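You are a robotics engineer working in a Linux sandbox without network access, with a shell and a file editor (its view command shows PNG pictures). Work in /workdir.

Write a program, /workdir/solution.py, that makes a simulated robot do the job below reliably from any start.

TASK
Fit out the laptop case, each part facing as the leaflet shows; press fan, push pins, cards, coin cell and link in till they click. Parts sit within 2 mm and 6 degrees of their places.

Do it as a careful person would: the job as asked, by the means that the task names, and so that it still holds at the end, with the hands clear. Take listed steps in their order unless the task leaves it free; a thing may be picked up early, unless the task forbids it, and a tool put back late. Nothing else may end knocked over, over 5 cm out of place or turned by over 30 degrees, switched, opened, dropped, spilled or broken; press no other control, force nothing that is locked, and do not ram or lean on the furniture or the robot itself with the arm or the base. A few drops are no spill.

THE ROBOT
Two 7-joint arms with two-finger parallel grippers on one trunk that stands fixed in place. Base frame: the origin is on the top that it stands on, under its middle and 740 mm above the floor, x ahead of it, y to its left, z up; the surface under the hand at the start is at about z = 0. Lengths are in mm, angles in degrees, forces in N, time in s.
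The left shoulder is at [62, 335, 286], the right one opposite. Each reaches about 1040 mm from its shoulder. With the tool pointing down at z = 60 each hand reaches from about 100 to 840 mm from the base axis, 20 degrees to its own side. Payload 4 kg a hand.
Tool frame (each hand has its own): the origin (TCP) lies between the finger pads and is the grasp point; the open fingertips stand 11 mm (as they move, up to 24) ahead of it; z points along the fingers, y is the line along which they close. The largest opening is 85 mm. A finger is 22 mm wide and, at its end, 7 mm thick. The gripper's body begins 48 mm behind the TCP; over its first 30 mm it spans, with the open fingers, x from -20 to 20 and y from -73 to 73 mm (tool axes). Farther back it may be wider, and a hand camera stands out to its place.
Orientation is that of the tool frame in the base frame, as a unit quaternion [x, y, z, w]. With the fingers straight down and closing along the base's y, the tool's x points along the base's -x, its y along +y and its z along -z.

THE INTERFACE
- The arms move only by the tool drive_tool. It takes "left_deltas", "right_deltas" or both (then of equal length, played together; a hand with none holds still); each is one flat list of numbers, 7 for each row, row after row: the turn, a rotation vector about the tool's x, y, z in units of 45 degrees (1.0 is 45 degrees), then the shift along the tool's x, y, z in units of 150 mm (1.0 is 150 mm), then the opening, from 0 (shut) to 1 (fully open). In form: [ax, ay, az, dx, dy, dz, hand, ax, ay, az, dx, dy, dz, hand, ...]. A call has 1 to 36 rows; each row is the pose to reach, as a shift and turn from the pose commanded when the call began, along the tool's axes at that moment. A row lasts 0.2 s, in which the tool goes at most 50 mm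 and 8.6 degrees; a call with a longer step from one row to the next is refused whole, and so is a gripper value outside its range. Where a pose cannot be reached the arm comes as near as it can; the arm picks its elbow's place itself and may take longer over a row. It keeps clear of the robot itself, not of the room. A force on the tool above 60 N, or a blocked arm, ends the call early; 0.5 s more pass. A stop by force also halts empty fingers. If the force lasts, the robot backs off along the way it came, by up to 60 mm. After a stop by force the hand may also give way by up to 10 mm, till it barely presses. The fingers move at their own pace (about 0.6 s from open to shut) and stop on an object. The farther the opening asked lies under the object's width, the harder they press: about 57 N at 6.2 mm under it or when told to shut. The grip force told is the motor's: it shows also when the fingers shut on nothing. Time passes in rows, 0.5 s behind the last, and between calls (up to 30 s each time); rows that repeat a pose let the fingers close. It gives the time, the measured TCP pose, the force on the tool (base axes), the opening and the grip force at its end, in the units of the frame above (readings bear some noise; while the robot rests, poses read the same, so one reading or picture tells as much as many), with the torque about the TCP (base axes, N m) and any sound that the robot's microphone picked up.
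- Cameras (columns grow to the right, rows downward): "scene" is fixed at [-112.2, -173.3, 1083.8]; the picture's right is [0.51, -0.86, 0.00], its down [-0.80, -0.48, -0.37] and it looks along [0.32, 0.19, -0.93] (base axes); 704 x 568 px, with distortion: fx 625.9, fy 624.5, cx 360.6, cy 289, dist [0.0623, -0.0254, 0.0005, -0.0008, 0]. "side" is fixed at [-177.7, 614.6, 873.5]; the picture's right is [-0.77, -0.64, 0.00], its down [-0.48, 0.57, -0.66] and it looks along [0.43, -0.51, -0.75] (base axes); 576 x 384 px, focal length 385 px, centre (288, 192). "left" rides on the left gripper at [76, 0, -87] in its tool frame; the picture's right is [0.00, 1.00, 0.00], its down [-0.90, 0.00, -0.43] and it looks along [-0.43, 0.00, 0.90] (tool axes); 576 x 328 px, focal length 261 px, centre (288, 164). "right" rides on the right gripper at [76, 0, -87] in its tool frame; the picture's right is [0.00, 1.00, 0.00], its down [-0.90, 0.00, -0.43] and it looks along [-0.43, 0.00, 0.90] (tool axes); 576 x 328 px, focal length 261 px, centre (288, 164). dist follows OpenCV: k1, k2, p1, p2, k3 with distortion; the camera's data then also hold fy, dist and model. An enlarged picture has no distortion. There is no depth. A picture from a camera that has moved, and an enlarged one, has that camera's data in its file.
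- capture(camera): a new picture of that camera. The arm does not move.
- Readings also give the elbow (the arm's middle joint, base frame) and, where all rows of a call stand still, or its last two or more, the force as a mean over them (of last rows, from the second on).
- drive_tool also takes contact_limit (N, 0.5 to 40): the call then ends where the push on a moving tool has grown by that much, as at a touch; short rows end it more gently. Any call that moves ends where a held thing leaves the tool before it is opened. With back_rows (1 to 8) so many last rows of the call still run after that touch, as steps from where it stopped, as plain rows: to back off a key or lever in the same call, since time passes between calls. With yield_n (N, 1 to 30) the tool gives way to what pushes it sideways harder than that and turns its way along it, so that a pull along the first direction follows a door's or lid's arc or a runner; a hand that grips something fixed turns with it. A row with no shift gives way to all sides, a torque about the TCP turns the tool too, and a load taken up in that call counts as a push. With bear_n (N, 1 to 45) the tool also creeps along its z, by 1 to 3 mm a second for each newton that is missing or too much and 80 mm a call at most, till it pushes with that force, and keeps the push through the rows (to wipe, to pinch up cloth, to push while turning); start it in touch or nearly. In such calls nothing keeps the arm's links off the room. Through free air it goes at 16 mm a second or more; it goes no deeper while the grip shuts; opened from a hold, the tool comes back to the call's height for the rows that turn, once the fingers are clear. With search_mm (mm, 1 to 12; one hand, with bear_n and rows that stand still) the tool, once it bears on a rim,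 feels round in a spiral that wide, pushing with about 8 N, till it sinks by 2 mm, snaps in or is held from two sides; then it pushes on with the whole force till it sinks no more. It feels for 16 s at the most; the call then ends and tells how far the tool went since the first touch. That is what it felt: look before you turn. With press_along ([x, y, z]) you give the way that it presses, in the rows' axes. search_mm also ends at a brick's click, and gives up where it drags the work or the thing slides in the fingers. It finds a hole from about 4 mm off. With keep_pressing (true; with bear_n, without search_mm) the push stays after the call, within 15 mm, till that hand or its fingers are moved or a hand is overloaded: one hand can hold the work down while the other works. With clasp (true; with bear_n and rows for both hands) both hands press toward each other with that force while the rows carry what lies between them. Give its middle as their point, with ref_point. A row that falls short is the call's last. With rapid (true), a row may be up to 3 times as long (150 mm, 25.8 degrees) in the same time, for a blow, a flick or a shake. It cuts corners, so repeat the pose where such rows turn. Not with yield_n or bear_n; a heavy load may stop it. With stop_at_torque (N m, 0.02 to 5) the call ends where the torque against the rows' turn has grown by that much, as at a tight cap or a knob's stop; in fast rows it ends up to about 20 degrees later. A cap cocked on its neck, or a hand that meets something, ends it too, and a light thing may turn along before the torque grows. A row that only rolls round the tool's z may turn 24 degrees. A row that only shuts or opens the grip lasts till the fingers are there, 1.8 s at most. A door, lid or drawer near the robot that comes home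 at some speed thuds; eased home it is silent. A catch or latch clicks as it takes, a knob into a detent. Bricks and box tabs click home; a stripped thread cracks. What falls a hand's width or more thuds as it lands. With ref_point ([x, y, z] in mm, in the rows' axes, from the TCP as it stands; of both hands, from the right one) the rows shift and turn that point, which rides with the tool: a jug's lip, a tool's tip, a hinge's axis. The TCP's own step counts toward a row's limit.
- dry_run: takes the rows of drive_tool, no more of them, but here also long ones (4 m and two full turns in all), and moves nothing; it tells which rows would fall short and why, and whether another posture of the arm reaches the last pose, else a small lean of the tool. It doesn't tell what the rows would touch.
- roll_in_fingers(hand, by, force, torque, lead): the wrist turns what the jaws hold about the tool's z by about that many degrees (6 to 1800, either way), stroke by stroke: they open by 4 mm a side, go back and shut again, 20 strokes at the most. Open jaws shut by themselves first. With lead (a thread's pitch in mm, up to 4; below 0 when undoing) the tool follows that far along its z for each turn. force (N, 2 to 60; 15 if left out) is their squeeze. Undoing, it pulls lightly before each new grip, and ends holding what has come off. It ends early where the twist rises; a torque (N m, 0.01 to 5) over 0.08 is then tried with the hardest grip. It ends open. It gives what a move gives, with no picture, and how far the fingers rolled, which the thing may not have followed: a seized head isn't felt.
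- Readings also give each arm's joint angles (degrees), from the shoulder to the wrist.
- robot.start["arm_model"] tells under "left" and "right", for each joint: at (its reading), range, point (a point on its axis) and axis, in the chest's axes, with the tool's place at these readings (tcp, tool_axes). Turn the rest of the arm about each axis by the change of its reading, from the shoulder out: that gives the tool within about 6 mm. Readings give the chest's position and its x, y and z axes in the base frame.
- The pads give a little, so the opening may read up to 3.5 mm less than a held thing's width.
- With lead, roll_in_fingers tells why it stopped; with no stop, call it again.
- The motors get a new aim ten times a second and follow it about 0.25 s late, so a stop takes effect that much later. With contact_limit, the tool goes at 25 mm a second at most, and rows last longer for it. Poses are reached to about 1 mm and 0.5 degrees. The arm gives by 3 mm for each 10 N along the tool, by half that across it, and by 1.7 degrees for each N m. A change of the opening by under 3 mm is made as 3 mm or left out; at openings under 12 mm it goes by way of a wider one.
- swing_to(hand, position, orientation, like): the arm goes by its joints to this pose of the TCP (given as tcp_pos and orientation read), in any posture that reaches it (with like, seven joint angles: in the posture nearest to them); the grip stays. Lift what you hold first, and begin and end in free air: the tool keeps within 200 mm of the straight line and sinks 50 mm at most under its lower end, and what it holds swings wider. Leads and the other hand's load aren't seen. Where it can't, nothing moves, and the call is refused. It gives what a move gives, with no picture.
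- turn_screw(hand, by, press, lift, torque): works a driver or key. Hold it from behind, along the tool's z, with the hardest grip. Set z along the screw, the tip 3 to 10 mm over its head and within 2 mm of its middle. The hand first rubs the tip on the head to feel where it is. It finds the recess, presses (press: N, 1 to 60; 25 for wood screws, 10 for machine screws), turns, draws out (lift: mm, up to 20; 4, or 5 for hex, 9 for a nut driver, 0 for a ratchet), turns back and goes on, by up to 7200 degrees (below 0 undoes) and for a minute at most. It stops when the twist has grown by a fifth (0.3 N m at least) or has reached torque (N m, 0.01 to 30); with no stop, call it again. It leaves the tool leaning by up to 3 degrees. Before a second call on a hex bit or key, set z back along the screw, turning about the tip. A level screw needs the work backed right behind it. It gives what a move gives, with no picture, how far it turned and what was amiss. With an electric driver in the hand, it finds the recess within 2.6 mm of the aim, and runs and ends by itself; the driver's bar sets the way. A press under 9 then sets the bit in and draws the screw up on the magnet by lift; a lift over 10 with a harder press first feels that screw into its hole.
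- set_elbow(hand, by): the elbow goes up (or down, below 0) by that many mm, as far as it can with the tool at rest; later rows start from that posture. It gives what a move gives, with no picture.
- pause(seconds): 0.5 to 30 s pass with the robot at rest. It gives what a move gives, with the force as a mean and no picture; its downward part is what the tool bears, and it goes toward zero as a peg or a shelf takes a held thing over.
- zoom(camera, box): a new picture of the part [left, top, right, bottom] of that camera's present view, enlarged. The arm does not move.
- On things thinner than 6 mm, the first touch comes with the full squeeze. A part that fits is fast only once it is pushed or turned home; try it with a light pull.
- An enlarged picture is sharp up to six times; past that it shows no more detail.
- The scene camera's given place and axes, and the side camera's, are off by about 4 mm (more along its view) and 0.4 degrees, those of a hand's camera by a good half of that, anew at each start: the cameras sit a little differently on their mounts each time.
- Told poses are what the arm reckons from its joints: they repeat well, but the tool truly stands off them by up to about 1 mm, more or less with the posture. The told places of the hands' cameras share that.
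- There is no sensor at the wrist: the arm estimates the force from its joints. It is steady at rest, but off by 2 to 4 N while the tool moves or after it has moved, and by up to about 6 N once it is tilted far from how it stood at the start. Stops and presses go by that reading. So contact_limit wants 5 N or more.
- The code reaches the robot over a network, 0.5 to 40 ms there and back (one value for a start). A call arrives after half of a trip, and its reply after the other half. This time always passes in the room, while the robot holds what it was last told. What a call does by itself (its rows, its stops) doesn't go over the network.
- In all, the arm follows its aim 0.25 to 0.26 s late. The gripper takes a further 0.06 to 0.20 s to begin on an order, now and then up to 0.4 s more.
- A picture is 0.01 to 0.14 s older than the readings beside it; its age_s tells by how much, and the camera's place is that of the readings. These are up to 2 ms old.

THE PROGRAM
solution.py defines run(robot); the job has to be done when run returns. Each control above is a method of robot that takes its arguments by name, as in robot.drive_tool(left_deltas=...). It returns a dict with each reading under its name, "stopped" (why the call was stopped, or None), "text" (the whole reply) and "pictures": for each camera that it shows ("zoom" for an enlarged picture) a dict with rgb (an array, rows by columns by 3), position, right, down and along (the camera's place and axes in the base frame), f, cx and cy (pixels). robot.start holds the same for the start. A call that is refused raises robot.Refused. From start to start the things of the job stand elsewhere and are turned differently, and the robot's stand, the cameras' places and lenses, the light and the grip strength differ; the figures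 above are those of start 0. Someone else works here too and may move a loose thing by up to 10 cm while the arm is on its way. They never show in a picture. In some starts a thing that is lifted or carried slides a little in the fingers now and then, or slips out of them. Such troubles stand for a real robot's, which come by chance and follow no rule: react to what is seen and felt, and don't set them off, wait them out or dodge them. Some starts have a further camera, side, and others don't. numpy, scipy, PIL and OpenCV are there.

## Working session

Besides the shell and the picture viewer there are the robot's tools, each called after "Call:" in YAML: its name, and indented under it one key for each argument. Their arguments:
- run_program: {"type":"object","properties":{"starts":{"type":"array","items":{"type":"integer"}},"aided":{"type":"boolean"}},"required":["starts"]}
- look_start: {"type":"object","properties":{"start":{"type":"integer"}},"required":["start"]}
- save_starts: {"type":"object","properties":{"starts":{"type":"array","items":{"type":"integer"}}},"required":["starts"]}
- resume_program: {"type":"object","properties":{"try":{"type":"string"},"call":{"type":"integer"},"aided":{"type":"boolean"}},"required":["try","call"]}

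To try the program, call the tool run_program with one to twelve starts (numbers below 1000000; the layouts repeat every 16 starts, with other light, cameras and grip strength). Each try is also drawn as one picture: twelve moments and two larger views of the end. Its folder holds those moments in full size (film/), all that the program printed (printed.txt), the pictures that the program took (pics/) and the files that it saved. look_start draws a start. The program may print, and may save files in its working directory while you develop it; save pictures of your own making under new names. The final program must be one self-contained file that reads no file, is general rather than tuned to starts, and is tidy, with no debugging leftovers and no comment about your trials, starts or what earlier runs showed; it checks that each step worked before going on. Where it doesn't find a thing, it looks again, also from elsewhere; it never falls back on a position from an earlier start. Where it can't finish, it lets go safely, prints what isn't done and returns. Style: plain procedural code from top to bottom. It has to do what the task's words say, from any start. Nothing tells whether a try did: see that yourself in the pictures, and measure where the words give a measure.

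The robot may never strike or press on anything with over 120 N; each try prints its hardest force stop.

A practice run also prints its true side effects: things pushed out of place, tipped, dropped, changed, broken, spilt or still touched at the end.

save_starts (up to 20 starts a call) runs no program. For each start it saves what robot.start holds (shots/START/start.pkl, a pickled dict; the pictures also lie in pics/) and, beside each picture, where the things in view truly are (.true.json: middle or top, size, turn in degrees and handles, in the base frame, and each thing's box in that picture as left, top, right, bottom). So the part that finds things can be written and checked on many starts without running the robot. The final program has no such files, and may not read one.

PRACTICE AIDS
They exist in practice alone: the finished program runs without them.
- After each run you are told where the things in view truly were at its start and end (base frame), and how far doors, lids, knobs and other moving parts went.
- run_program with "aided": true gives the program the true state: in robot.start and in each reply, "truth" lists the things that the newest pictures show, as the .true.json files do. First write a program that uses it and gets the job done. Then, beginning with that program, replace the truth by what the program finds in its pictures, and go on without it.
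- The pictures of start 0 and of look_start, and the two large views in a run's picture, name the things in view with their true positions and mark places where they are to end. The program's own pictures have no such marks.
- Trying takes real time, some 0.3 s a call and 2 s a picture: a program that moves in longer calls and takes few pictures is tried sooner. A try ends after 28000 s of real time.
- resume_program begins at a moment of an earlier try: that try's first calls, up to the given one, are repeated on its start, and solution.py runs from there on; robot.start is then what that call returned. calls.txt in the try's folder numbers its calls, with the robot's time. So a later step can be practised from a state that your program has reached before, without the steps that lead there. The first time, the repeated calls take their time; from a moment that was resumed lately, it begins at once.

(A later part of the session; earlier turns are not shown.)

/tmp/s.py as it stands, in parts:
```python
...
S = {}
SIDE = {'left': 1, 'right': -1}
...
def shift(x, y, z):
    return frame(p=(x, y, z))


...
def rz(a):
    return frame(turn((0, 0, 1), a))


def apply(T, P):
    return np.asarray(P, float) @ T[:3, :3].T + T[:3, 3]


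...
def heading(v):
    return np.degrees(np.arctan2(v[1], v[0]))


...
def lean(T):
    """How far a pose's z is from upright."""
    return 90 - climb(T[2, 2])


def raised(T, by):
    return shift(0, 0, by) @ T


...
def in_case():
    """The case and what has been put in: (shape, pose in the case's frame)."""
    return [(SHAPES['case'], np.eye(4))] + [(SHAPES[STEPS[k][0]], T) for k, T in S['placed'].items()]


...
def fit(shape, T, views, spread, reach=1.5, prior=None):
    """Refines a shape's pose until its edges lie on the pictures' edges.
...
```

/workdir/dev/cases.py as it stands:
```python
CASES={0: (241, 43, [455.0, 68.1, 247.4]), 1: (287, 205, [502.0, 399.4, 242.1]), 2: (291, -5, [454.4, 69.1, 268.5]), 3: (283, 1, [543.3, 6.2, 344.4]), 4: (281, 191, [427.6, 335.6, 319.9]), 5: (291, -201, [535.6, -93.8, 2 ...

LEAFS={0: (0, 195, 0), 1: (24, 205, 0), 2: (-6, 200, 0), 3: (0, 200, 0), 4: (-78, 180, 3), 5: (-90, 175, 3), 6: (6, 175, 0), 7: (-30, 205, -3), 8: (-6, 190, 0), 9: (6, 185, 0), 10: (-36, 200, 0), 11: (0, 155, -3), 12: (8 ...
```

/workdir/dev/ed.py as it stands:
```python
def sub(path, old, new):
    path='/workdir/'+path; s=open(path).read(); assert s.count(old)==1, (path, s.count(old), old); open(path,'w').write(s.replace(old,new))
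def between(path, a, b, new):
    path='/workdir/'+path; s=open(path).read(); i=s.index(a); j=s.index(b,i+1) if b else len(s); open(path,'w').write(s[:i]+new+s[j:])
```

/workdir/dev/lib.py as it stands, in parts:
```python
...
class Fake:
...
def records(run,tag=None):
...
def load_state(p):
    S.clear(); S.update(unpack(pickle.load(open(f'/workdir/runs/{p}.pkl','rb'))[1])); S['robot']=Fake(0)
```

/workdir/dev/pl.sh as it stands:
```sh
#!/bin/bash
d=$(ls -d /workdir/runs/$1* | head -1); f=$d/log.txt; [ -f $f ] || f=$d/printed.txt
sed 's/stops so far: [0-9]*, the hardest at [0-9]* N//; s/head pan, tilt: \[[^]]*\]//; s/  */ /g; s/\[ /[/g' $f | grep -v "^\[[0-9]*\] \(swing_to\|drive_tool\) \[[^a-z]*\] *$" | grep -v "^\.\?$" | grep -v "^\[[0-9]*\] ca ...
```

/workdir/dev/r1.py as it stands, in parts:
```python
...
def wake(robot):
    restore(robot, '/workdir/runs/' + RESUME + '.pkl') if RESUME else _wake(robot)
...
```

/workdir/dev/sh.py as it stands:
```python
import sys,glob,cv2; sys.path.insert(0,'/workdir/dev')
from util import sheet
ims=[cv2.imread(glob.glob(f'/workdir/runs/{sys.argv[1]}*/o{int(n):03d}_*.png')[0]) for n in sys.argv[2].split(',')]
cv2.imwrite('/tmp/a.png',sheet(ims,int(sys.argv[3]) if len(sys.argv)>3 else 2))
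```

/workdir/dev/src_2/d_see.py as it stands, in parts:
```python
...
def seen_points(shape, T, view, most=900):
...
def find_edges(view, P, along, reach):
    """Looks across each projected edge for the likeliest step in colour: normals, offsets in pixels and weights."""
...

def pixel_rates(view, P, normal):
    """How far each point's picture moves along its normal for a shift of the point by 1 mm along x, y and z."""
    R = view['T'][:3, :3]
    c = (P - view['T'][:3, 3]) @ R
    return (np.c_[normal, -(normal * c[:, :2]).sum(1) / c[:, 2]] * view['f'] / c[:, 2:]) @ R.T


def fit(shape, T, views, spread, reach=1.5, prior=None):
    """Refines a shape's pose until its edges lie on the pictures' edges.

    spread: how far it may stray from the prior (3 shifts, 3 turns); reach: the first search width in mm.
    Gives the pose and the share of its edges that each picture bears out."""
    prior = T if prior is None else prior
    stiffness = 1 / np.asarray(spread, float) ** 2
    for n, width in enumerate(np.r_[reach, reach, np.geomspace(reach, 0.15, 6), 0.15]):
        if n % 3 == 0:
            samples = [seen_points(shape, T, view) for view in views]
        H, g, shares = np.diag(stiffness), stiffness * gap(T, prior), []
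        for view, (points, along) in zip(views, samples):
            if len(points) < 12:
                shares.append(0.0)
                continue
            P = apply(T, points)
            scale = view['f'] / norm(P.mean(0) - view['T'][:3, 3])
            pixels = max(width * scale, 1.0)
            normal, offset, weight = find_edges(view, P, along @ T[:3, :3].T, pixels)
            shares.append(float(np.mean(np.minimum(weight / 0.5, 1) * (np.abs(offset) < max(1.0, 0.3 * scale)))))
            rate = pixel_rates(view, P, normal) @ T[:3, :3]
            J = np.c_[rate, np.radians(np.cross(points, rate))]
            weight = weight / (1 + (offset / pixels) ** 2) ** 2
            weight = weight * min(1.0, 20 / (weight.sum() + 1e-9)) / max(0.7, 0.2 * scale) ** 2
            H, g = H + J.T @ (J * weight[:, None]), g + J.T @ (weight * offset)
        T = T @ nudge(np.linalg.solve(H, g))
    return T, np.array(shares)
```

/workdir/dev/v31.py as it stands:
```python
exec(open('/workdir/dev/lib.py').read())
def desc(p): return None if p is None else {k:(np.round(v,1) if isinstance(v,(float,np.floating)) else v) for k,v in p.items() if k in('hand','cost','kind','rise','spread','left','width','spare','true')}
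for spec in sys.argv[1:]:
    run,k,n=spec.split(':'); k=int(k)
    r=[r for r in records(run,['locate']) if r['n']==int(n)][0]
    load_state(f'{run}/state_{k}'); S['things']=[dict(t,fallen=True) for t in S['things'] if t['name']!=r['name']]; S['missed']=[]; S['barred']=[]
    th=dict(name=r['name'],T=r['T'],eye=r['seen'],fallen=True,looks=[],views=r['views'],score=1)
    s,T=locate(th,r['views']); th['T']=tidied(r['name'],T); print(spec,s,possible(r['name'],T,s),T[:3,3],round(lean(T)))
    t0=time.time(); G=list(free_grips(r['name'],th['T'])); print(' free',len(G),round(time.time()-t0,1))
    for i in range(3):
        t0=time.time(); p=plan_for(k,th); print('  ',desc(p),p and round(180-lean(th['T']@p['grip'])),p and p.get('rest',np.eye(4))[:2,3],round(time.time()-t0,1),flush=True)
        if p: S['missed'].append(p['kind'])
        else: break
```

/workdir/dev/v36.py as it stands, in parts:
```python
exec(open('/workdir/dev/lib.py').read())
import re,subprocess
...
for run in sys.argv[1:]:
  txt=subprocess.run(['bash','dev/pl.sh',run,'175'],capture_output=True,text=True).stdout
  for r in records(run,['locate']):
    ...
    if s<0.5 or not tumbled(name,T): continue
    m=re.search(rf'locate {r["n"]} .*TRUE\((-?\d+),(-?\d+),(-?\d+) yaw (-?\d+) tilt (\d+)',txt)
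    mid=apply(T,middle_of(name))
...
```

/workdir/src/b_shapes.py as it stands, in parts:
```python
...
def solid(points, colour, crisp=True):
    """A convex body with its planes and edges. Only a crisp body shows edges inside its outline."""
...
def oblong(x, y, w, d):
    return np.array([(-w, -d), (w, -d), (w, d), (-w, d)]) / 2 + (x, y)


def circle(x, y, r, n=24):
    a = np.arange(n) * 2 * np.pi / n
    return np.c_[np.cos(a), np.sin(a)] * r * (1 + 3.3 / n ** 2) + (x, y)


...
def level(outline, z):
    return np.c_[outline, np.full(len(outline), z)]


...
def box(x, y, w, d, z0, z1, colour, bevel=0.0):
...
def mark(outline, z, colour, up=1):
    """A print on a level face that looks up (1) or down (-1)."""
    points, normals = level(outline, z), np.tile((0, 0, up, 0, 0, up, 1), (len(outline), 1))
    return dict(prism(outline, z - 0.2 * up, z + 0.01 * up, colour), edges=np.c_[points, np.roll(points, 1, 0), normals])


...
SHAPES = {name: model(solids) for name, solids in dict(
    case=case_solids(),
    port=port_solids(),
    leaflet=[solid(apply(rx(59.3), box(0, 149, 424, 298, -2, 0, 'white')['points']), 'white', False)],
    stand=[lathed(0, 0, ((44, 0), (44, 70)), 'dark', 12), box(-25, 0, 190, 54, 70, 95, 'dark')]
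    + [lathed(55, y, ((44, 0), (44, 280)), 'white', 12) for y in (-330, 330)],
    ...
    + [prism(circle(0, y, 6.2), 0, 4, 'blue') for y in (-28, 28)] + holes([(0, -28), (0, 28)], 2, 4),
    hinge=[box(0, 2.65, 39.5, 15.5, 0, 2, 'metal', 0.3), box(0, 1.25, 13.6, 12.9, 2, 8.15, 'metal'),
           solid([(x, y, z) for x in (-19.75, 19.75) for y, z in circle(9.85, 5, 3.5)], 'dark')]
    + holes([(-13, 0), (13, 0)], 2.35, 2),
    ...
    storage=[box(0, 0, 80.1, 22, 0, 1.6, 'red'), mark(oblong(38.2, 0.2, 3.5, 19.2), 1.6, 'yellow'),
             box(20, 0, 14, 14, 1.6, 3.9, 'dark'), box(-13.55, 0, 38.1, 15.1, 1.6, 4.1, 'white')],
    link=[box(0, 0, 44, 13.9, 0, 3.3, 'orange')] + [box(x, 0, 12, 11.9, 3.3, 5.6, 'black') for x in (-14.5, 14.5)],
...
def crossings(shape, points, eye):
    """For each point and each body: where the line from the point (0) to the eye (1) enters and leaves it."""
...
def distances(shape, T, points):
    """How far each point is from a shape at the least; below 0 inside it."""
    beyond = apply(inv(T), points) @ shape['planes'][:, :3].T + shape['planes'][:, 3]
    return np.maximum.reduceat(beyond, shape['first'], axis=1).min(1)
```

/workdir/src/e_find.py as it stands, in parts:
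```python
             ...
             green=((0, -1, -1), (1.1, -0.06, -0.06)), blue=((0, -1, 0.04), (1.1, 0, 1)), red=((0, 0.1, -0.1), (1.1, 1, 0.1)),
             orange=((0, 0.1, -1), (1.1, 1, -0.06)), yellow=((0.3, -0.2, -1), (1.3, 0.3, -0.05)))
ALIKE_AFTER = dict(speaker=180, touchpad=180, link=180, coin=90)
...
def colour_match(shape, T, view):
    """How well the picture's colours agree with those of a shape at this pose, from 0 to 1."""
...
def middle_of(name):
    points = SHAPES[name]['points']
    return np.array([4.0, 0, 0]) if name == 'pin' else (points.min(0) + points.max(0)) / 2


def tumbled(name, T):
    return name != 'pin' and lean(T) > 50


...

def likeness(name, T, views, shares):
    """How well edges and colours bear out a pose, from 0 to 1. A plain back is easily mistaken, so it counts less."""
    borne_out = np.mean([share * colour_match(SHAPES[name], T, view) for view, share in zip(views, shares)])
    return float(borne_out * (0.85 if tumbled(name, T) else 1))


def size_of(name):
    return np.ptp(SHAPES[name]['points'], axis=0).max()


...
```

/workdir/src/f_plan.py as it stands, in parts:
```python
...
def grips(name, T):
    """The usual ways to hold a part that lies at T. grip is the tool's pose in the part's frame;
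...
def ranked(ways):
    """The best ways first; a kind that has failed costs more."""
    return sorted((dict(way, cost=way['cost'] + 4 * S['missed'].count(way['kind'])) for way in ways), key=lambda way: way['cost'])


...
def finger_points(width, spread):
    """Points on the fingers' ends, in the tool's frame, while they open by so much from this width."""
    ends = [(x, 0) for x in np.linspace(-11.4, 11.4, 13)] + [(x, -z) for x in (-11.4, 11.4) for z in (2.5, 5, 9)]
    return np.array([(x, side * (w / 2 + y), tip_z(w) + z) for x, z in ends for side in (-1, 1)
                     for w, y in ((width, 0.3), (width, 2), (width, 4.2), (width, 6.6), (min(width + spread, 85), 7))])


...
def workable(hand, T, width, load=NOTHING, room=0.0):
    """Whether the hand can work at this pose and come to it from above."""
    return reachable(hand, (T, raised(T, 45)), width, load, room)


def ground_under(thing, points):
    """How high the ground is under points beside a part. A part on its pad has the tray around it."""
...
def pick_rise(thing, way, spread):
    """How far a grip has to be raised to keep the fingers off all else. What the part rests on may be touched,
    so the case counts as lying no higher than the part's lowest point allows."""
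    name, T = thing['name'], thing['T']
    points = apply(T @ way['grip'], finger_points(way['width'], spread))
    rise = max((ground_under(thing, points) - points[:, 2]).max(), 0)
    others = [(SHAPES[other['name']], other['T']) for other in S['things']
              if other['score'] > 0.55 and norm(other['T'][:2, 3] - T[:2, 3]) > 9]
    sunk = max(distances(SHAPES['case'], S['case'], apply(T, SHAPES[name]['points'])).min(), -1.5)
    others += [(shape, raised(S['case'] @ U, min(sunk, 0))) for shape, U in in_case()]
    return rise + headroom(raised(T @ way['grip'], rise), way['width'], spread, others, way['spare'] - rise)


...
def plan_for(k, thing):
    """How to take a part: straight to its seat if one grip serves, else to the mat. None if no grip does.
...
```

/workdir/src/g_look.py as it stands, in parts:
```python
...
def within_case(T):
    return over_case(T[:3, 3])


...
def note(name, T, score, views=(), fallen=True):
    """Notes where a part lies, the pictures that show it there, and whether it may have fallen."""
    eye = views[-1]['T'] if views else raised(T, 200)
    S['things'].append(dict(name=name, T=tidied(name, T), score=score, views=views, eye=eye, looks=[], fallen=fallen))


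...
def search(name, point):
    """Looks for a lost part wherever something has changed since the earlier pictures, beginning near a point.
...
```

```bash
cd /workdir && python3 dev/sh.py 042_start9 177,179,183,185 2 && cp /tmp/a.png /tmp/b1.png && python3 dev/sh.py 042_start12 65,79,83,85 2 && python3 -c "
import cv2,numpy as np
cv2.imwrite('/tmp/a.png',np.vstack([cv2.imread(f'/tmp/{n}.png') for n in ('b1','a')]))"; cat dev/tail.py | head -90
```

```text
import pickle, traceback, time
np.set_printoptions(precision=2, suppress=True, linewidth=200)
LOG = []
def say(*a):
    print(f"[{S['now'].get('clock',0):.0f}]", *[np.round(x, 2) if isinstance(x, (float, np.floating, np.ndarray)) else x for x in a], file=open('log.txt', 'a'))
def pose6(T): return np.r_[T[:3, 3], rotvec(T[:3, :3])]
def wrap(name, after):
    f = globals()[name]
    def g(*a, **k):
        try: r = f(*a, **k)
        except Failed as e:
            name in ('pick','choose') or say(name, 'FAILED', e); raise
        after(r, *a, **k); return r
    globals()[name] = g
NP = [0]
def overlay(tag, view, items):
    im = np.clip(view['rgb'], 0, 255).astype(np.uint8).copy()
    for shape, T in items:
        p, a = seen_points(shape, T, view, 2500)
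        if len(p) == 0: continue
        P = apply(T, p); n, off, w = find_edges(view, P, a @ T[:3, :3].T, 1.5)
        for (u, v), f, ww in zip(project(view, P), off, w):
            im[int(round(v)), int(round(u))] = (0, 255, 0) if abs(f) < 1.2 and ww > .25 else (255, 0, 255)
    NP[0] += 1; cv2.putText(im, f'{NP[0]} {tag}', (4, 16), 0, .5, (255, 255, 0), 1)
    cv2.imwrite(f'o{NP[0]:03d}_{tag}.png', im[..., ::-1])
def slim(v): return dict({k: x for k, x in v.items() if k not in ('rgb', 'blockers', 'changed')}, rgb=cv2.imencode('.jpg', np.uint8(np.clip(v['rgb'] + .5, 0, 255)), [cv2.IMWRITE_JPEG_QUALITY, 98, cv2.IMWRITE_JPEG_SAMPLING_FACTOR, cv2.IMWRITE_JPEG_SAMPLING_FACTOR_444])[1],
                         blockers=[(next((n for n in SHAPES if SHAPES[n] is s), 'fingers'), T) for s, T in v['blockers']], opening=opening(v['hand']))
def keep(tag, views, **k): LOG.append(dict(tag=tag, views=[slim(v) for v in views], n=NP[0], white=dict(S['white']), **k))
def _locate(r, thing, views):
    name, T, seen = thing['name'], thing['T'], dict(T=thing['eye'])
    for v in views: overlay('loc_' + name, v, [(SHAPES[name], r[1])])
    say('locate', NP[0], name, r[0], r[1][:3,3].round(1), 'yaw', round(heading(r[1][:,0])), 'lean', round(lean(r[1]),1), 'moved', round(norm((T-r[1])[:2,3])), true_of(name, r[1][:3,3]))
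    keep('locate', views, name=name, T=T, r=r, seen=seen['T'], fallen=thing['fallen'], things=[dict(t, views=()) for t in S['things']], case=S['case'], placed=dict(S['placed']))
wrap('locate', _locate)
def _inhand(r, name, G, view):
    T = view['tool'] @ inv(r); view=dict(view,blockers=view['blockers'][:1])
    overlay('hand_' + name, view, [(SHAPES[name], T)]); say('inhand', NP[0], name, gap(view['tool'] @ inv(G), T), fit(SHAPES[name], T, [view], [1e-3] * 6, .3)[1])
    keep('inhand', [view], name=name, G=G, r=r)
wrap('in_hand', _inhand)
def _case(r, views):
    say('case', gap(S['case'], r), fit(SHAPES['case'], r, views, [1e-3] * 6, .3)[1]); overlay('case', views[-1], [(SHAPES['case'], r), views[-1]['blockers'][-1]])
    keep('case', views, r=r, case=S['case'])
wrap('case_in', _case)
wrap('lower', lambda r, hand, T: say('lower short', r, 'lat', (tool(hand) - T)[:2, 3], 'F', S['now'][hand + '_contact_force'], bool(S['now']['stopped'])))
wrap('choose', lambda r, k: say('PLAN', r[1]['hand'], 'tilt', round(180 - lean(r[0]['T'] @ r[1]['grip'])), 'cost', r[1]['cost'], r[1]['kind'], 'rise', r[1]['rise'], 'spread', r[1]['spread'], ('stage', r[1]['rest'][:2,3].round(), round(r[1]['left'])) if 'rest' in r[1] else '') if r[1] else say('PLAN seated'))
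wrap('pick', lambda r, thing, plan: say('picked', opening(plan['hand']), S['now'][plan['hand'] + '_gripper_force']))
LAST=[None]
wrap('two_views', lambda r,*a: LAST.__setitem__(0,r))
def _check(r,k,*a):
    T=r[0]@(home(k) if r[1] is None else r[1])
    for v in LAST[0]: overlay('chk', v, [(SHAPES[STEPS[k][0]], T)])
    say('CHECK', NP[0], None if r[1] is None else np.array(offsets(k,r[1])), fit(SHAPES[STEPS[k][0]], T, LAST[0], [1e-3] * 6, .3)[1], true_of(STEPS[k][0], T[:3,3])); keep('check',LAST[0],k=k,r=r)
wrap('check',_check)
wrap('survey', lambda r,*a: keep('survey',r,case=S['case'],leaflet=S['leaflet'],bench=S['bench']))
def _changes(r,old,new):
    im=np.clip(new['rgb'],0,255).astype(np.uint8).copy(); e=cv2.morphologyEx(np.uint8(r),cv2.MORPH_GRADIENT,np.ones((2,2)))>0; im[e]=(255,0,255)
    NP[0]+=1; cv2.imwrite(f'o{NP[0]:03d}_chg.png', im[..., ::-1]); say('changes',NP[0],f'{r.mean():.3f}'); keep('chg',[old,new],case=S['case'],leaflet=S['leaflet'],bench=S['bench'],placed=dict(S['placed']))
wrap('changes',_changes)
wrap('ease_in',lambda r,hand,T: say('EASE short',r,(tool(hand)-T)[:2,3],force(hand)))
PR=[None]
def _drive(r,hand,poses,grip=None,**o):
    if PR[0] is not None and force(hand)[2]>5: PR[0].append(f"{force(hand).round().astype(int)}@{(tool(hand)[:3,3]-PR[1][:3,3]).round(1)}"+('SNAP' if 'snap' in S['now']['text'] else ''))
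wrap('drive',_drive)
_press=press
def press(name,hand,T,most):
    PR[:]=[[],T]; _press(name,hand,T,most); say('press',hand,S['clicked'],*(PR[0] if len(PR[0])<5 else PR[0][:1]+PR[0][-3:])); PR[0]=None
_swing=swing
def swing(hand,T,q):
    try: _swing(hand,T,q)
    except Refusal: say('refused',hand,joints(hand),'->',q.round(),tool(hand)[:3,3].round(),T[:3,3].round(),'other',joints(OTHER[hand])); raise

wrap('glide', lambda r, hand, q: say('GLIDE', hand, r, joints(hand), q))
wrap('calibrate', lambda r, hand: say('fix', hand, pose6(S['fix'][hand])))
wrap('seek', lambda r, name, *a: say('seek', name, *[f"{t['score']:.2f}({t['T'][0,3]:.0f},{t['T'][1,3]:.0f},{t['T'][2,3]:.0f})" for t in S['things'] if t['name'] == name]))
def _act(r, name, **a):
    extra = [l for l in r['text'].split('\n') if not l.startswith(('clock', 'left', 'right', 'chest', 'stops so', 'head pan')) and l.strip()]
    extra = [l for l in extra if not l.startswith('truth')]
    if name != 'zoom' and (extra and not a.get('contact_limit') or 'heard' in r['text']):
        h = a.get('hand', 'left' if 'left_deltas' in a else 'right')
        say(name, a.get('bear_n', ''), tool(h)[:3, 3], r[h + '_contact_force'], ' | '.join(extra)[:300])
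wrap('act', _act)
def finish():
    pickle.dump(LOG, open('log.pkl', 'wb'))

TNAMES={'blue touchpad board':'touchpad','long battery pack':'battery','laptop speaker':'speaker','lid hinge':'hinge','copper heat sink':'sink','green port board':'port','cooling fan':'fan','push pin':'pin','green memory module':'memory','red storage card':'storage','coin cell':'coin','radio card':'radio','orange link connector':'link'}
def true_of(name, p):
    tr = S['now'].get('truth') or []
    tr = tr.get('things', []) if isinstance(tr, dict) else tr
```

View /tmp/a.png

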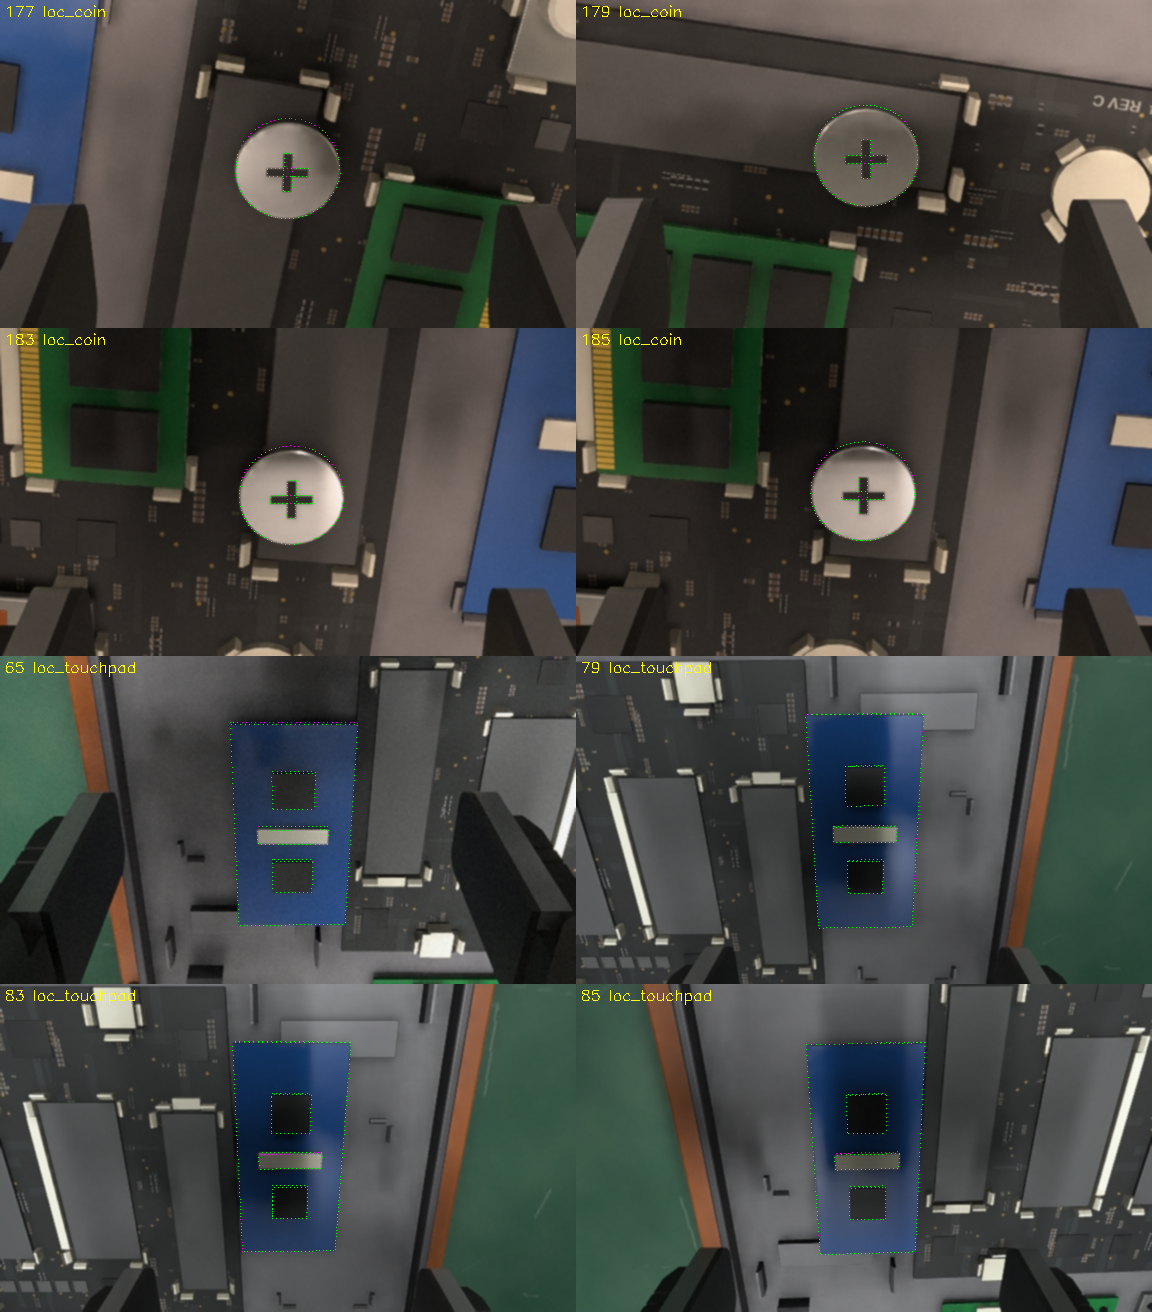

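```bash
cd /workdir && cat > dev/v37.py <<'E'
exec(open('/workdir/dev/lib.py').read())
import re,subprocess
wake(Fake(0))
def tops(shape,T,xy,up):
    enter,leave=crossings(shape,apply(inv(T),level(xy,0)),apply(inv(T),level(xy,100)))
    return np.where(enter<leave,100*leave,0).max(1) if up else np.where(enter<leave,100*enter,np.inf).min(1)
for run in sys.argv[1:]:
  txt=subprocess.run(['bash','dev/pl.sh',run,'175'],capture_output=True,text=True).stdout
  for r in records(run,['locate']):
    name=r['name']; S['white']=r['white']; s,T=r['r']
    if 'case' not in r: continue
    S['case']=r['case']; S['placed']=r['placed']
    if s<0.6 or not within_case(T): continue
    m=re.search(rf'locate {r["n"]} .*TRUE\((-?\d+),(-?\d+),(-?\d+) yaw (-?\d+) tilt (\d+)',txt)
    mid=apply(T,middle_of(name))
    if not m or norm(mid[:2]-[float(m[1]),float(m[2])])>8: continue
    V=[dict(v,blockers=v['blockers']+[(SHAPES[name],T)]) for v in r['views']]
    fits=[fit(SHAPES['case'],S['case']@shift(*a,0),V,(2,2,3,.1,.1,.3),1.8,S['case']) for a in [(0,0),*circle(0,0,1.25,4)]]
    U,sh=max(fits,key=lambda f:f[1].sum())
    P=apply(T,SHAPES[name]['points']); xy=np.mgrid[P[:,0].min():P[:,0].max(),P[:,1].min():P[:,1].max()].reshape(2,-1).T
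    g=(tops(SHAPES[name],T,xy,False)-np.max([tops(sh_,S['case']@W,xy,True) for sh_,W in in_case()],axis=0)).min()
    print(run[2:].replace('_start','_'),r['n'],name,f'{s:.2f} lean {lean(T):.0f} err',(mid-[float(m[i]) for i in (1,2,3)]).round(1),'case',(U-S['case'])[:3,3].round(1),sh,f'gap {g:.1f}')
E
python3 dev/v37.py $(ls runs | grep -E '^0(40|42)')
```

```text
2_12 29 hinge 0.80 lean 16 err [-0.2 -0.8  1.2] case [ 0.1 -0.8  0.3] [0.71 0.94] gap 1.4
2_12 31 hinge 0.92 lean 17 err [-0.2 -0.8  1.2] case [ 0.1 -0.4  0.5] [0.87 0.9 ] gap 1.0
2_12 41 hinge 0.89 lean 7 err [-0.4 -0.9 -0.2] case [-0.  -0.  -0.6] [0.94 0.78] gap -0.6
2_12 63 touchpad 0.84 lean 1 err [-0.6 -0.1  0.2] case [-0.1  0.1  0.1] [0.77 0.79] gap 0.7
2_12 65 touchpad 0.88 lean 1 err [ 1.4 -1.9 -0.1] case [ 1.9 -1.5  0.7] [0.78 0.73] gap 0.2
2_12 67 touchpad 0.90 lean 1 err [-0.1  0.2 -0.3] case [-0.1  0.7  0.1] [0.78 0.84] gap 0.0
2_12 69 touchpad 0.86 lean 1 err [-0.3  0.3 -0.1] case [-0.1  0.7  0.6] [0.88 0.86] gap 0.3
2_12 71 touchpad 0.85 lean 1 err [-0.2  0.   0.4] case [-0.1  0.6  0. ] [0.79 0.67] gap 0.2
2_12 73 touchpad 0.74 lean 1 err [ 0.5 -0.2 -0.5] case [ 0.7 -0.2  0.2] [0.88 0.87] gap -0.1
2_12 75 touchpad 0.93 lean 1 err [ 0.1  0.3 -0.7] case [0.1 0.6 0.1] [0.81 0.82] gap -0.4
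2_12 77 touchpad 0.78 lean 1 err [ 0.3 -0.3 -0.1] case [0.5 0.2 0.4] [0.86 0.76] gap 0.1
2_12 79 touchpad 0.95 lean 1 err [-0.2  0.1 -0.2] case [-0.   0.6  0. ] [0.82 0.81] gap 0.1
2_12 81 touchpad 0.93 lean 1 err [-0.3  0.3 -0.5] case [-0.1  0.8 -0.2] [0.8  0.79] gap 0.0
2_12 83 touchpad 0.86 lean 4 err [-0.2  0.4  0.2] case [0.  0.5 0.1] [0.84 0.76] gap -0.1
2_12 85 touchpad 0.94 lean 3 err [-0.8  0.  -0.3] case [ 0.2 -0.3  0.1] [0.83 0.86] gap 0.0
2_12 87 touchpad 0.82 lean 3 err [0.  0.3 0.1] case [0.8 0.1 0.2] [0.87 0.9 ] gap -1.4
2_12 89 touchpad 0.88 lean 3 err [-0.5  0.2 -0.3] case [ 0.3 -0.1  0.2] [0.77 0.91] gap -0.3
2_12 148 pin 0.94 lean 0 err [ 0.7  1.9 -0. ] case [-0.9  0.7  0.1] [0.84 0.85] gap 0.1
2_12 163 memory 0.94 lean 3 err [-0.7 -0.8 -0.2] case [ 0.2 -0.7 -0.6] [0.82 0.81] gap -0.9
2_12 238 battery 0.92 lean 1 err [ 2.7 -1.6 -1. ] case [ 1.9 -1.1  0.5] [0.67 0.7 ] gap -1.3
2_12 240 battery 0.84 lean 1 err [-0.  -0.2 -1. ] case [-0.6  0.2 -0.1] [0.81 0.76] gap -1.0
2_12 242 battery 0.92 lean 1 err [ 2.8  0.3 -0.4] case [2.1 0.7 0.2] [0.82 0.76] gap -0.5
2_202 33 hinge 0.69 lean 14 err [-1.5 -0.7 -0.5] case [ 0.  -0.1  0.3] [0.79 0.85] gap -0.1
2_202 43 hinge 0.69 lean 125 err [-2.8  0.2  2.5] case [-1.2  0.5  0.6] [0.87 0.84] gap 0.4
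2_202 75 touchpad 0.91 lean 1 err [-0.1 -0.9 -0.5] case [ 1.3 -1.4  0.1] [0.85 0.87] gap -0.9
2_202 97 sink 0.69 lean 11 err [ 0.2 -0.4  1.8] case [0.1 0.2 0.3] [0.81 0.75] gap 1.9
2_202 130 pin 0.92 lean 31 err [-0.6  1.6 -0.8] case [ 0.3 -2.   0.4] [0.92 0.97] gap -4.2
2_202 170 memory 0.94 lean 8 err [-0.6  1.2 -0.3] case [ 0.1  0.6 -0. ] [0.85 0.83] gap -0.8
2_202 195 coin 0.91 lean 1 err [-1.  -1.   1.1] case [ 0.8 -1.4  0.6] [0.88 0.88] gap 0.8
2_203 59 hinge 0.69 lean 155 err [ 1.7 -0.9  0.6] case [ 0.7 -0.1 -0. ] [0.88 0.95] gap -1.2
2_203 61 hinge 0.61 lean 176 err [-0.8  0.   1.7] case [-0.9  0.5  1.1] [0.9  0.92] gap 2.0
2_203 100 touchpad 0.88 lean 1 err [ 0.  -0.8  0.1] case [ 0.2 -1.   0.5] [0.79 0.83] gap 0.6
2_203 129 sink 0.77 lean 11 err [-0.7  0.1 -0.6] case [-0.5  0.9  0.4] [0.68 0.73] gap 0.0
2_203 143 pin 0.99 lean 91 err [ 0.4 -0.4 -1.2] case [ 0.4 -0.6  0.6] [0.84 0.94] gap 1.3
2_203 159 pin 0.96 lean 1 err [1.2 1.4 0.4] case [-0.5 -0.3  0.3] [0.91 0.92] gap 0.7
2_203 186 memory 0.81 lean 8 err [-0.3 -0.7  0.4] case [ 0.9 -0.8  0.5] [0.9 0.8] gap 0.4
2_203 210 storage 0.86 lean 11 err [ 0.1 -1.3  0.6] case [ 1.1 -0.7  0.5] [0.83 0.79] gap 0.5
2_203 244 battery 0.83 lean 1 err [ 0.9 -1.6 -1.3] case [ 0.2 -1.  -0.1] [0.77 0.76] gap -1.7
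2_7 26 speaker 0.89 lean 15 err [ 0.2 -0.7  1.4] case [ 0.5 -0.1  1.4] [0.8  0.88] gap 1.5
2_7 38 hinge 0.73 lean 2 err [ 0.5 -1.1 -0.3] case [ 1.3 -0.3  0.9] [0.96 0.86] gap -1.4
2_7 54 hinge 0.94 lean 2 err [ 1.5 -0.9  2.4] case [-0.1  0.3  2.4] [0.86 0.8 ] gap -5.6
2_7 74 touchpad 0.90 lean 0 err [ 0.1 -1.8  1.1] case [ 0.1 -0.9  1.1] [0.94 0.88] gap 1.1
2_7 104 sink 0.79 lean 6 err [ 1.1 -1.  -0.2] case [0.1 0.2 0.2] [0.74 0.82] gap 0.6
2_7 106 sink 0.84 lean 5 err [ 1.  -1.4  1.4] case [-0.1 -0.3  0.5] [0.85 0.77] gap 1.6
2_7 116 pin 0.98 lean 1 err [2.  0.2 1.5] case [-0.7  0.2  1.6] [0.94 0.93] gap 1.6
2_7 162 memory 0.93 lean 24 err [-0.2 -1.8  0.2] case [ 0.5 -0.5  0.3] [0.8  0.85] gap 0.6
2_7 228 storage 0.89 lean 0 err [-0.8 -1.7  0.4] case [-0.5 -0.3  0.8] [0.95 0.92] gap 0.3
2_7 230 storage 0.91 lean 1 err [ 0.1 -0.1  0.4] case [0.3 1.2 1.4] [0.76 0.8 ] gap 0.2
2_8 94 touchpad 0.63 lean 159 err [ 0.4  1.8 -1.6] case [0.1 1.  0.3] [0.91 0.8 ] gap -0.8
2_8 157 pin 0.99 lean 0 err [1.6 2.4 1. ] case [-0.1  0.   0.8] [0.91 0.91] gap 1.3
2_8 177 memory 0.94 lean 25 err [0.2 0.4 1.1] case [-0.3 -0.3  2.1] [0.67 0.63] gap 1.3
2_8 200 storage 0.93 lean 22 err [-0.3  1.1  0.3] case [-0.7  0.9  0.2] [0.8  0.55] gap -0.2
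2_8 202 storage 0.90 lean 22 err [-0.1  0.6  0.9] case [-0.5  0.2  1.4] [0.8 0.8] gap 0.6
2_8 236 battery 0.89 lean 5 err [ 0.8  0.  -0. ] case [0.6 0.5 0.4] [0.83 0.83] gap -0.7
2_9 27 speaker 0.90 lean 6 err [-0.1 -0.9  1.7] case [0.4 0.1 1.4] [0.8  0.79] gap 1.4
2_9 32 speaker 0.96 lean 0 err [ 0.  -1.   1.3] case [-0.   0.1  1.8] [0.78 0.81] gap -5.8
2_9 54 hinge 0.81 lean 4 err [ 0.7 -0.1  2.9] case [1.1 0.1 2. ] [0.8  0.81] gap 2.9
2_9 56 hinge 0.75 lean 2 err [ 0.5 -0.2  1.8] case [ 1.  -0.2  1.9] [0.95 0.91] gap 2.4
2_9 66 port 0.74 lean 1 err [-0.  -0.6  1.1] case [ 0.  -0.4  2.5] [0.78 0.75] gap 1.1
2_9 76 touchpad 0.93 lean 7 err [ 0.2 -0.   0.8] case [-0.4  0.3  1.5] [0.78 0.76] gap 0.8
2_9 103 sink 0.89 lean 2 err [ 0.5 -0.7  2. ] case [ 0.4 -0.1 -0. ] [0.65 0.78] gap 0.8
2_9 105 sink 0.83 lean 3 err [ 0.2 -0.5  1.6] case [0.1 0.5 0.6] [0.64 0.8 ] gap 1.2
2_9 107 sink 0.83 lean 1 err [ 0.  -0.6  2.5] case [0.1 0.7 1.1] [0.8 0.6] gap 0.9
2_9 109 sink 0.85 lean 2 err [-0.  -0.3  2.2] case [0.2 0.7 1.2] [0.78 0.72] gap 1.4
2_9 111 sink 0.83 lean 5 err [-0.4 -0.8  0.7] case [-0.3  0.8  0.6] [0.84 0.74] gap 2.4
2_9 145 pin 0.95 lean 1 err [ 1.2 -3.1  2.4] case [ 0.4 -0.9  2.5] [0.82 0.78] gap 2.5
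2_9 167 memory 0.89 lean 1 err [ 1.2 -1.6  1.4] case [ 0.1 -0.2  1.8] [0.74 0.76] gap 0.8
2_9 177 coin 0.91 lean 1 err [ 0.5 -0.9  2.3] case [0.1 0.3 2.1] [0.76 0.88] gap 2.4
2_9 179 coin 0.96 lean 1 err [ 0.8 -0.4  2.3] case [0.5 0.9 2.2] [0.84 0.92] gap 2.3
2_9 181 coin 0.98 lean 1 err [ 1.2 -1.   1.2] case [0.8 0.7 1.3] [0.91 0.94] gap 1.3
2_9 183 coin 0.89 lean 2 err [ 0.6 -0.4  1.8] case [0.3 1.1 2.1] [0.77 0.79] gap 1.7
2_9 185 coin 0.87 lean 1 err [ 0.5 -0.5  1.9] case [0.2 0.9 2.3] [0.78 0.78] gap 1.9
2_9 187 coin 0.96 lean 1 err [ 1.  -1.1  2.2] case [0.6 0.5 2.1] [0.86 0.88] gap 2.2
2_9 189 coin 0.90 lean 2 err [ 0.9 -0.1  2.1] case [0.4 1.1 2.2] [0.74 0.78] gap 2.0
2_9 191 coin 0.94 lean 2 err [ 0.8 -1.1  1.7] case [0.5 0.9 1.6] [0.91 0.93] gap 1.5
2_9 193 coin 0.80 lean 3 err [ 0.5 -1.2  2.5] case [0.2 0.8 2.1] [0.88 0.87] gap 2.2
2_9 230 storage 0.90 lean 3 err [ 0.2 -1.1  1.9] case [0.  0.  1.9] [0.74 0.65] gap 3.0
2_9 258 link 0.73 lean 6 err [ 0.6 -0.5  0.4] case [-0.1 -0.3  1.1] [0.92 0.9 ] gap 0.9
2_9 280 battery 0.86 lean 1 err [ 0.6 -0.4  1.1] case [ 0.5 -0.   1.9] [0.78 0.75] gap 0.8
```

```bash
cd /workdir && cp -r src dev/src_3 && cat > /tmp/e.py <<'E'
exec(open('/workdir/dev/ed.py').read())
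sub('src/b_shapes.py',"""    hinge=[box(0, 2.65, 39.5, 15.5, 0, 2, 'metal', 0.3), box(0, 1.25, 13.6, 12.9, 2, 8.15, 'metal'),
           solid([(x, y, z) for x in (-19.75, 19.75) for y, z in circle(9.85, 5, 3.5)], 'dark')]""",
"""    hinge=[box(0, 2.45, 39.6, 15.7, 0, 2, 'metal', 0.3), box(0, 1.2, 13.9, 13.1, 2, 8.6, 'metal'),
           solid([(x, y, z) for x in (-19.9, 19.9) for y, z in circle(9.85, 5, 3.5)], 'dark')]""")
sub('src/b_shapes.py',"""box(-13.55, 0, 38.1, 15.1, 1.6, 4.1, 'white')],""","""box(-13.55, 0, 38.1, 15.1, 1.6, 4.1, 'white'),
             mark(oblong(0, 0, 80.1, 22), 0, 'crimson', -1)],""")
sub('src/e_find.py',"""yellow=((0.3, -0.2, -1), (1.3, 0.3, -0.05)))""","""yellow=((0.3, -0.2, -1), (1.3, 0.3, -0.05)),
             crimson=((0, 0.3, -0.1), (0.6, 1, 0.01)))""")
sub('src/d_see.py',"""def pixel_rates(""",'''def borne_out(offset, weight, scale):
    """How well each edge point is confirmed, from 0 to 1; scale is in pixels to the mm."""
    return np.minimum(weight / 0.5, 1) * (np.abs(offset) < max(1.0, 0.3 * scale))


def least_share(shape, T, view):
    """The share of a shape's edges that a picture bears out, for the direction in which it is least."""
    points, along = seen_points(shape, T, view)
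    if len(points) < 12:
        return 0.0
    normal, offset, weight = find_edges(view, apply(T, points), along @ T[:3, :3].T, 1.0)
    facing = (circle(0, 0, 1)[:12] @ normal.T) ** 2
    return (facing @ borne_out(offset, weight, view['f'] / norm(T[:3, 3] - view['T'][:3, 3])) / (facing.sum(1) + 1e-3)).min()


def pixel_rates(''')
sub('src/d_see.py',"shares.append(float(np.mean(np.minimum(weight / 0.5, 1) * (np.abs(offset) < max(1.0, 0.3 * scale)))))","shares.append(float(borne_out(offset, weight, scale).mean()))")
between('src/e_find.py','def likeness(','def size_of(','''def likeness(name, T, views, shares):
    """How well edges and colours bear out a pose, from 0 to 1. A plain back or side is easily mistaken for the long
    edges of other things, so it counts less, and its edges have to show in every direction."""
    if tumbled(name, T):
        shares = [0.45 * (share + least_share(SHAPES[name], T, view)) for view, share in zip(views, shares)]
    return float(np.mean([share * colour_match(SHAPES[name], T, view) for view, share in zip(views, shares)]))


''')
sub('src/f_plan.py',"""    sunk = max(distances(SHAPES['case'], S['case'], apply(T, SHAPES[name]['points'])).min(), -1.5)
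    others += [(shape, raised(S['case'] @ U, min(sunk, 0))) for shape, U in in_case()]""","""    sunk = np.clip(distances(SHAPES['case'], thing['case'], apply(T, SHAPES[name]['points'])).min(), -1.5, 0)
    others += [(shape, raised(thing['case'] @ U, sunk)) for shape, U in in_case()]""")
sub('src/g_look.py',"""views=views, eye=eye, looks=[], fallen=fallen))""","""views=views, eye=eye, looks=[], fallen=fallen, case=S['case']))""")
E
python3 /tmp/e.py && sed -i "s/looks=\[\],views=r\['views'\],score=1)/looks=[],views=r['views'],score=1,case=S['case'])/" dev/v31.py && cat > /tmp/t.py <<'E'
exec(open('/workdir/dev/lib.py').read())
run='042_start202'; k=13
r=[r for r in records(run,['locate']) if r['n']==205][0]
load_state(f'{run}/state_{k}'); S['things']=[dict(t,case=S['case']) for t in r['things'] if t['name']!='storage']; S['missed']=[]; S['barred']=[]
T=r['r'][1]; T=shift(*T[:3,3])@rz(heading(T[:,0]))
th=dict(name='storage',T=T,eye=r['seen'],fallen=True,looks=[],views=r['views'],score=1,case=S['case'])
print(S['case'][:3,3],[(t['name'],t['T'][:3,3].round(),round(t['score'],2)) for t in S['things']])
for way in ranked(grips('storage',T))[:12]:
    pose=T@way['grip']; pts=apply(pose,finger_points(way['width'],8))
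    print(round(way['cost'],1),way['kind'],[workable(h,pose,30) for h in SIDE],pick_rise(th,way,8),pick_rise(th,way,3.5),np.unique(ground_under(th,pts)))
print(plan_for(k,th))
E
python3 /tmp/t.py; python3 dev/sh.py 042_start202 204,205
```

```text
[233.57 199.76  -0.  ] [('battery', array([353., 567.,  12.]), 0.8), ('link', array([ 232., -212.,   12.]), 0.83), ('radio', array([ 297., -201.,    9.]), 0.97), ('coin', array([ 585., -409.,   14.]), 0.67), ('pin', array([355., 461.,  18.]), np.float32(0.69)), ('pin', array([-128.,   67.,   21.]), np.float32(0.6)), ('touchpad', array([201., 105.,  11.]), 0.66), ('memory', array([309.,   9.,   4.]), 0.36), ('memory', array([311., 163.,  16.]), 0.33), ('coin', array([ 294., -196.,    8.]), 0.55), ('coin', array([ 286., -255.,   17.]), 0.35)]
0.0 (0, 0) [np.True_, False] inf inf [-0.52  6.  ]
0.0 (0, 0) [np.True_, False] inf inf [-0.52  6.  ]
0.8 (1, 0) [np.True_, False] inf inf [-0.52  6.  ]
0.8 (1, 0) [np.True_, False] inf inf [-0.52  6.  ]
1.0 (0, 0) [np.True_, False] inf inf [-0.52  6.  ]
1.0 (0, 0) [np.True_, False] inf inf [-0.52  6.  ]
1.0 (0, 0) [False, False] inf inf [-0.52  6.  ]
1.0 (0, 0) [np.True_, False] inf inf [-0.52  6.  ]
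1.2 (0, 0) [np.True_, False] inf inf [-0.52  6.  ]
1.2 (0, 0) [np.True_, False] inf inf [-0.52  6.  ]
1.2 (0, 0) [np.True_, False] inf inf [-0.52  6.  ]
1.2 (0, 0) [np.True_, False] inf inf [-0.52  6.  ]
None
```

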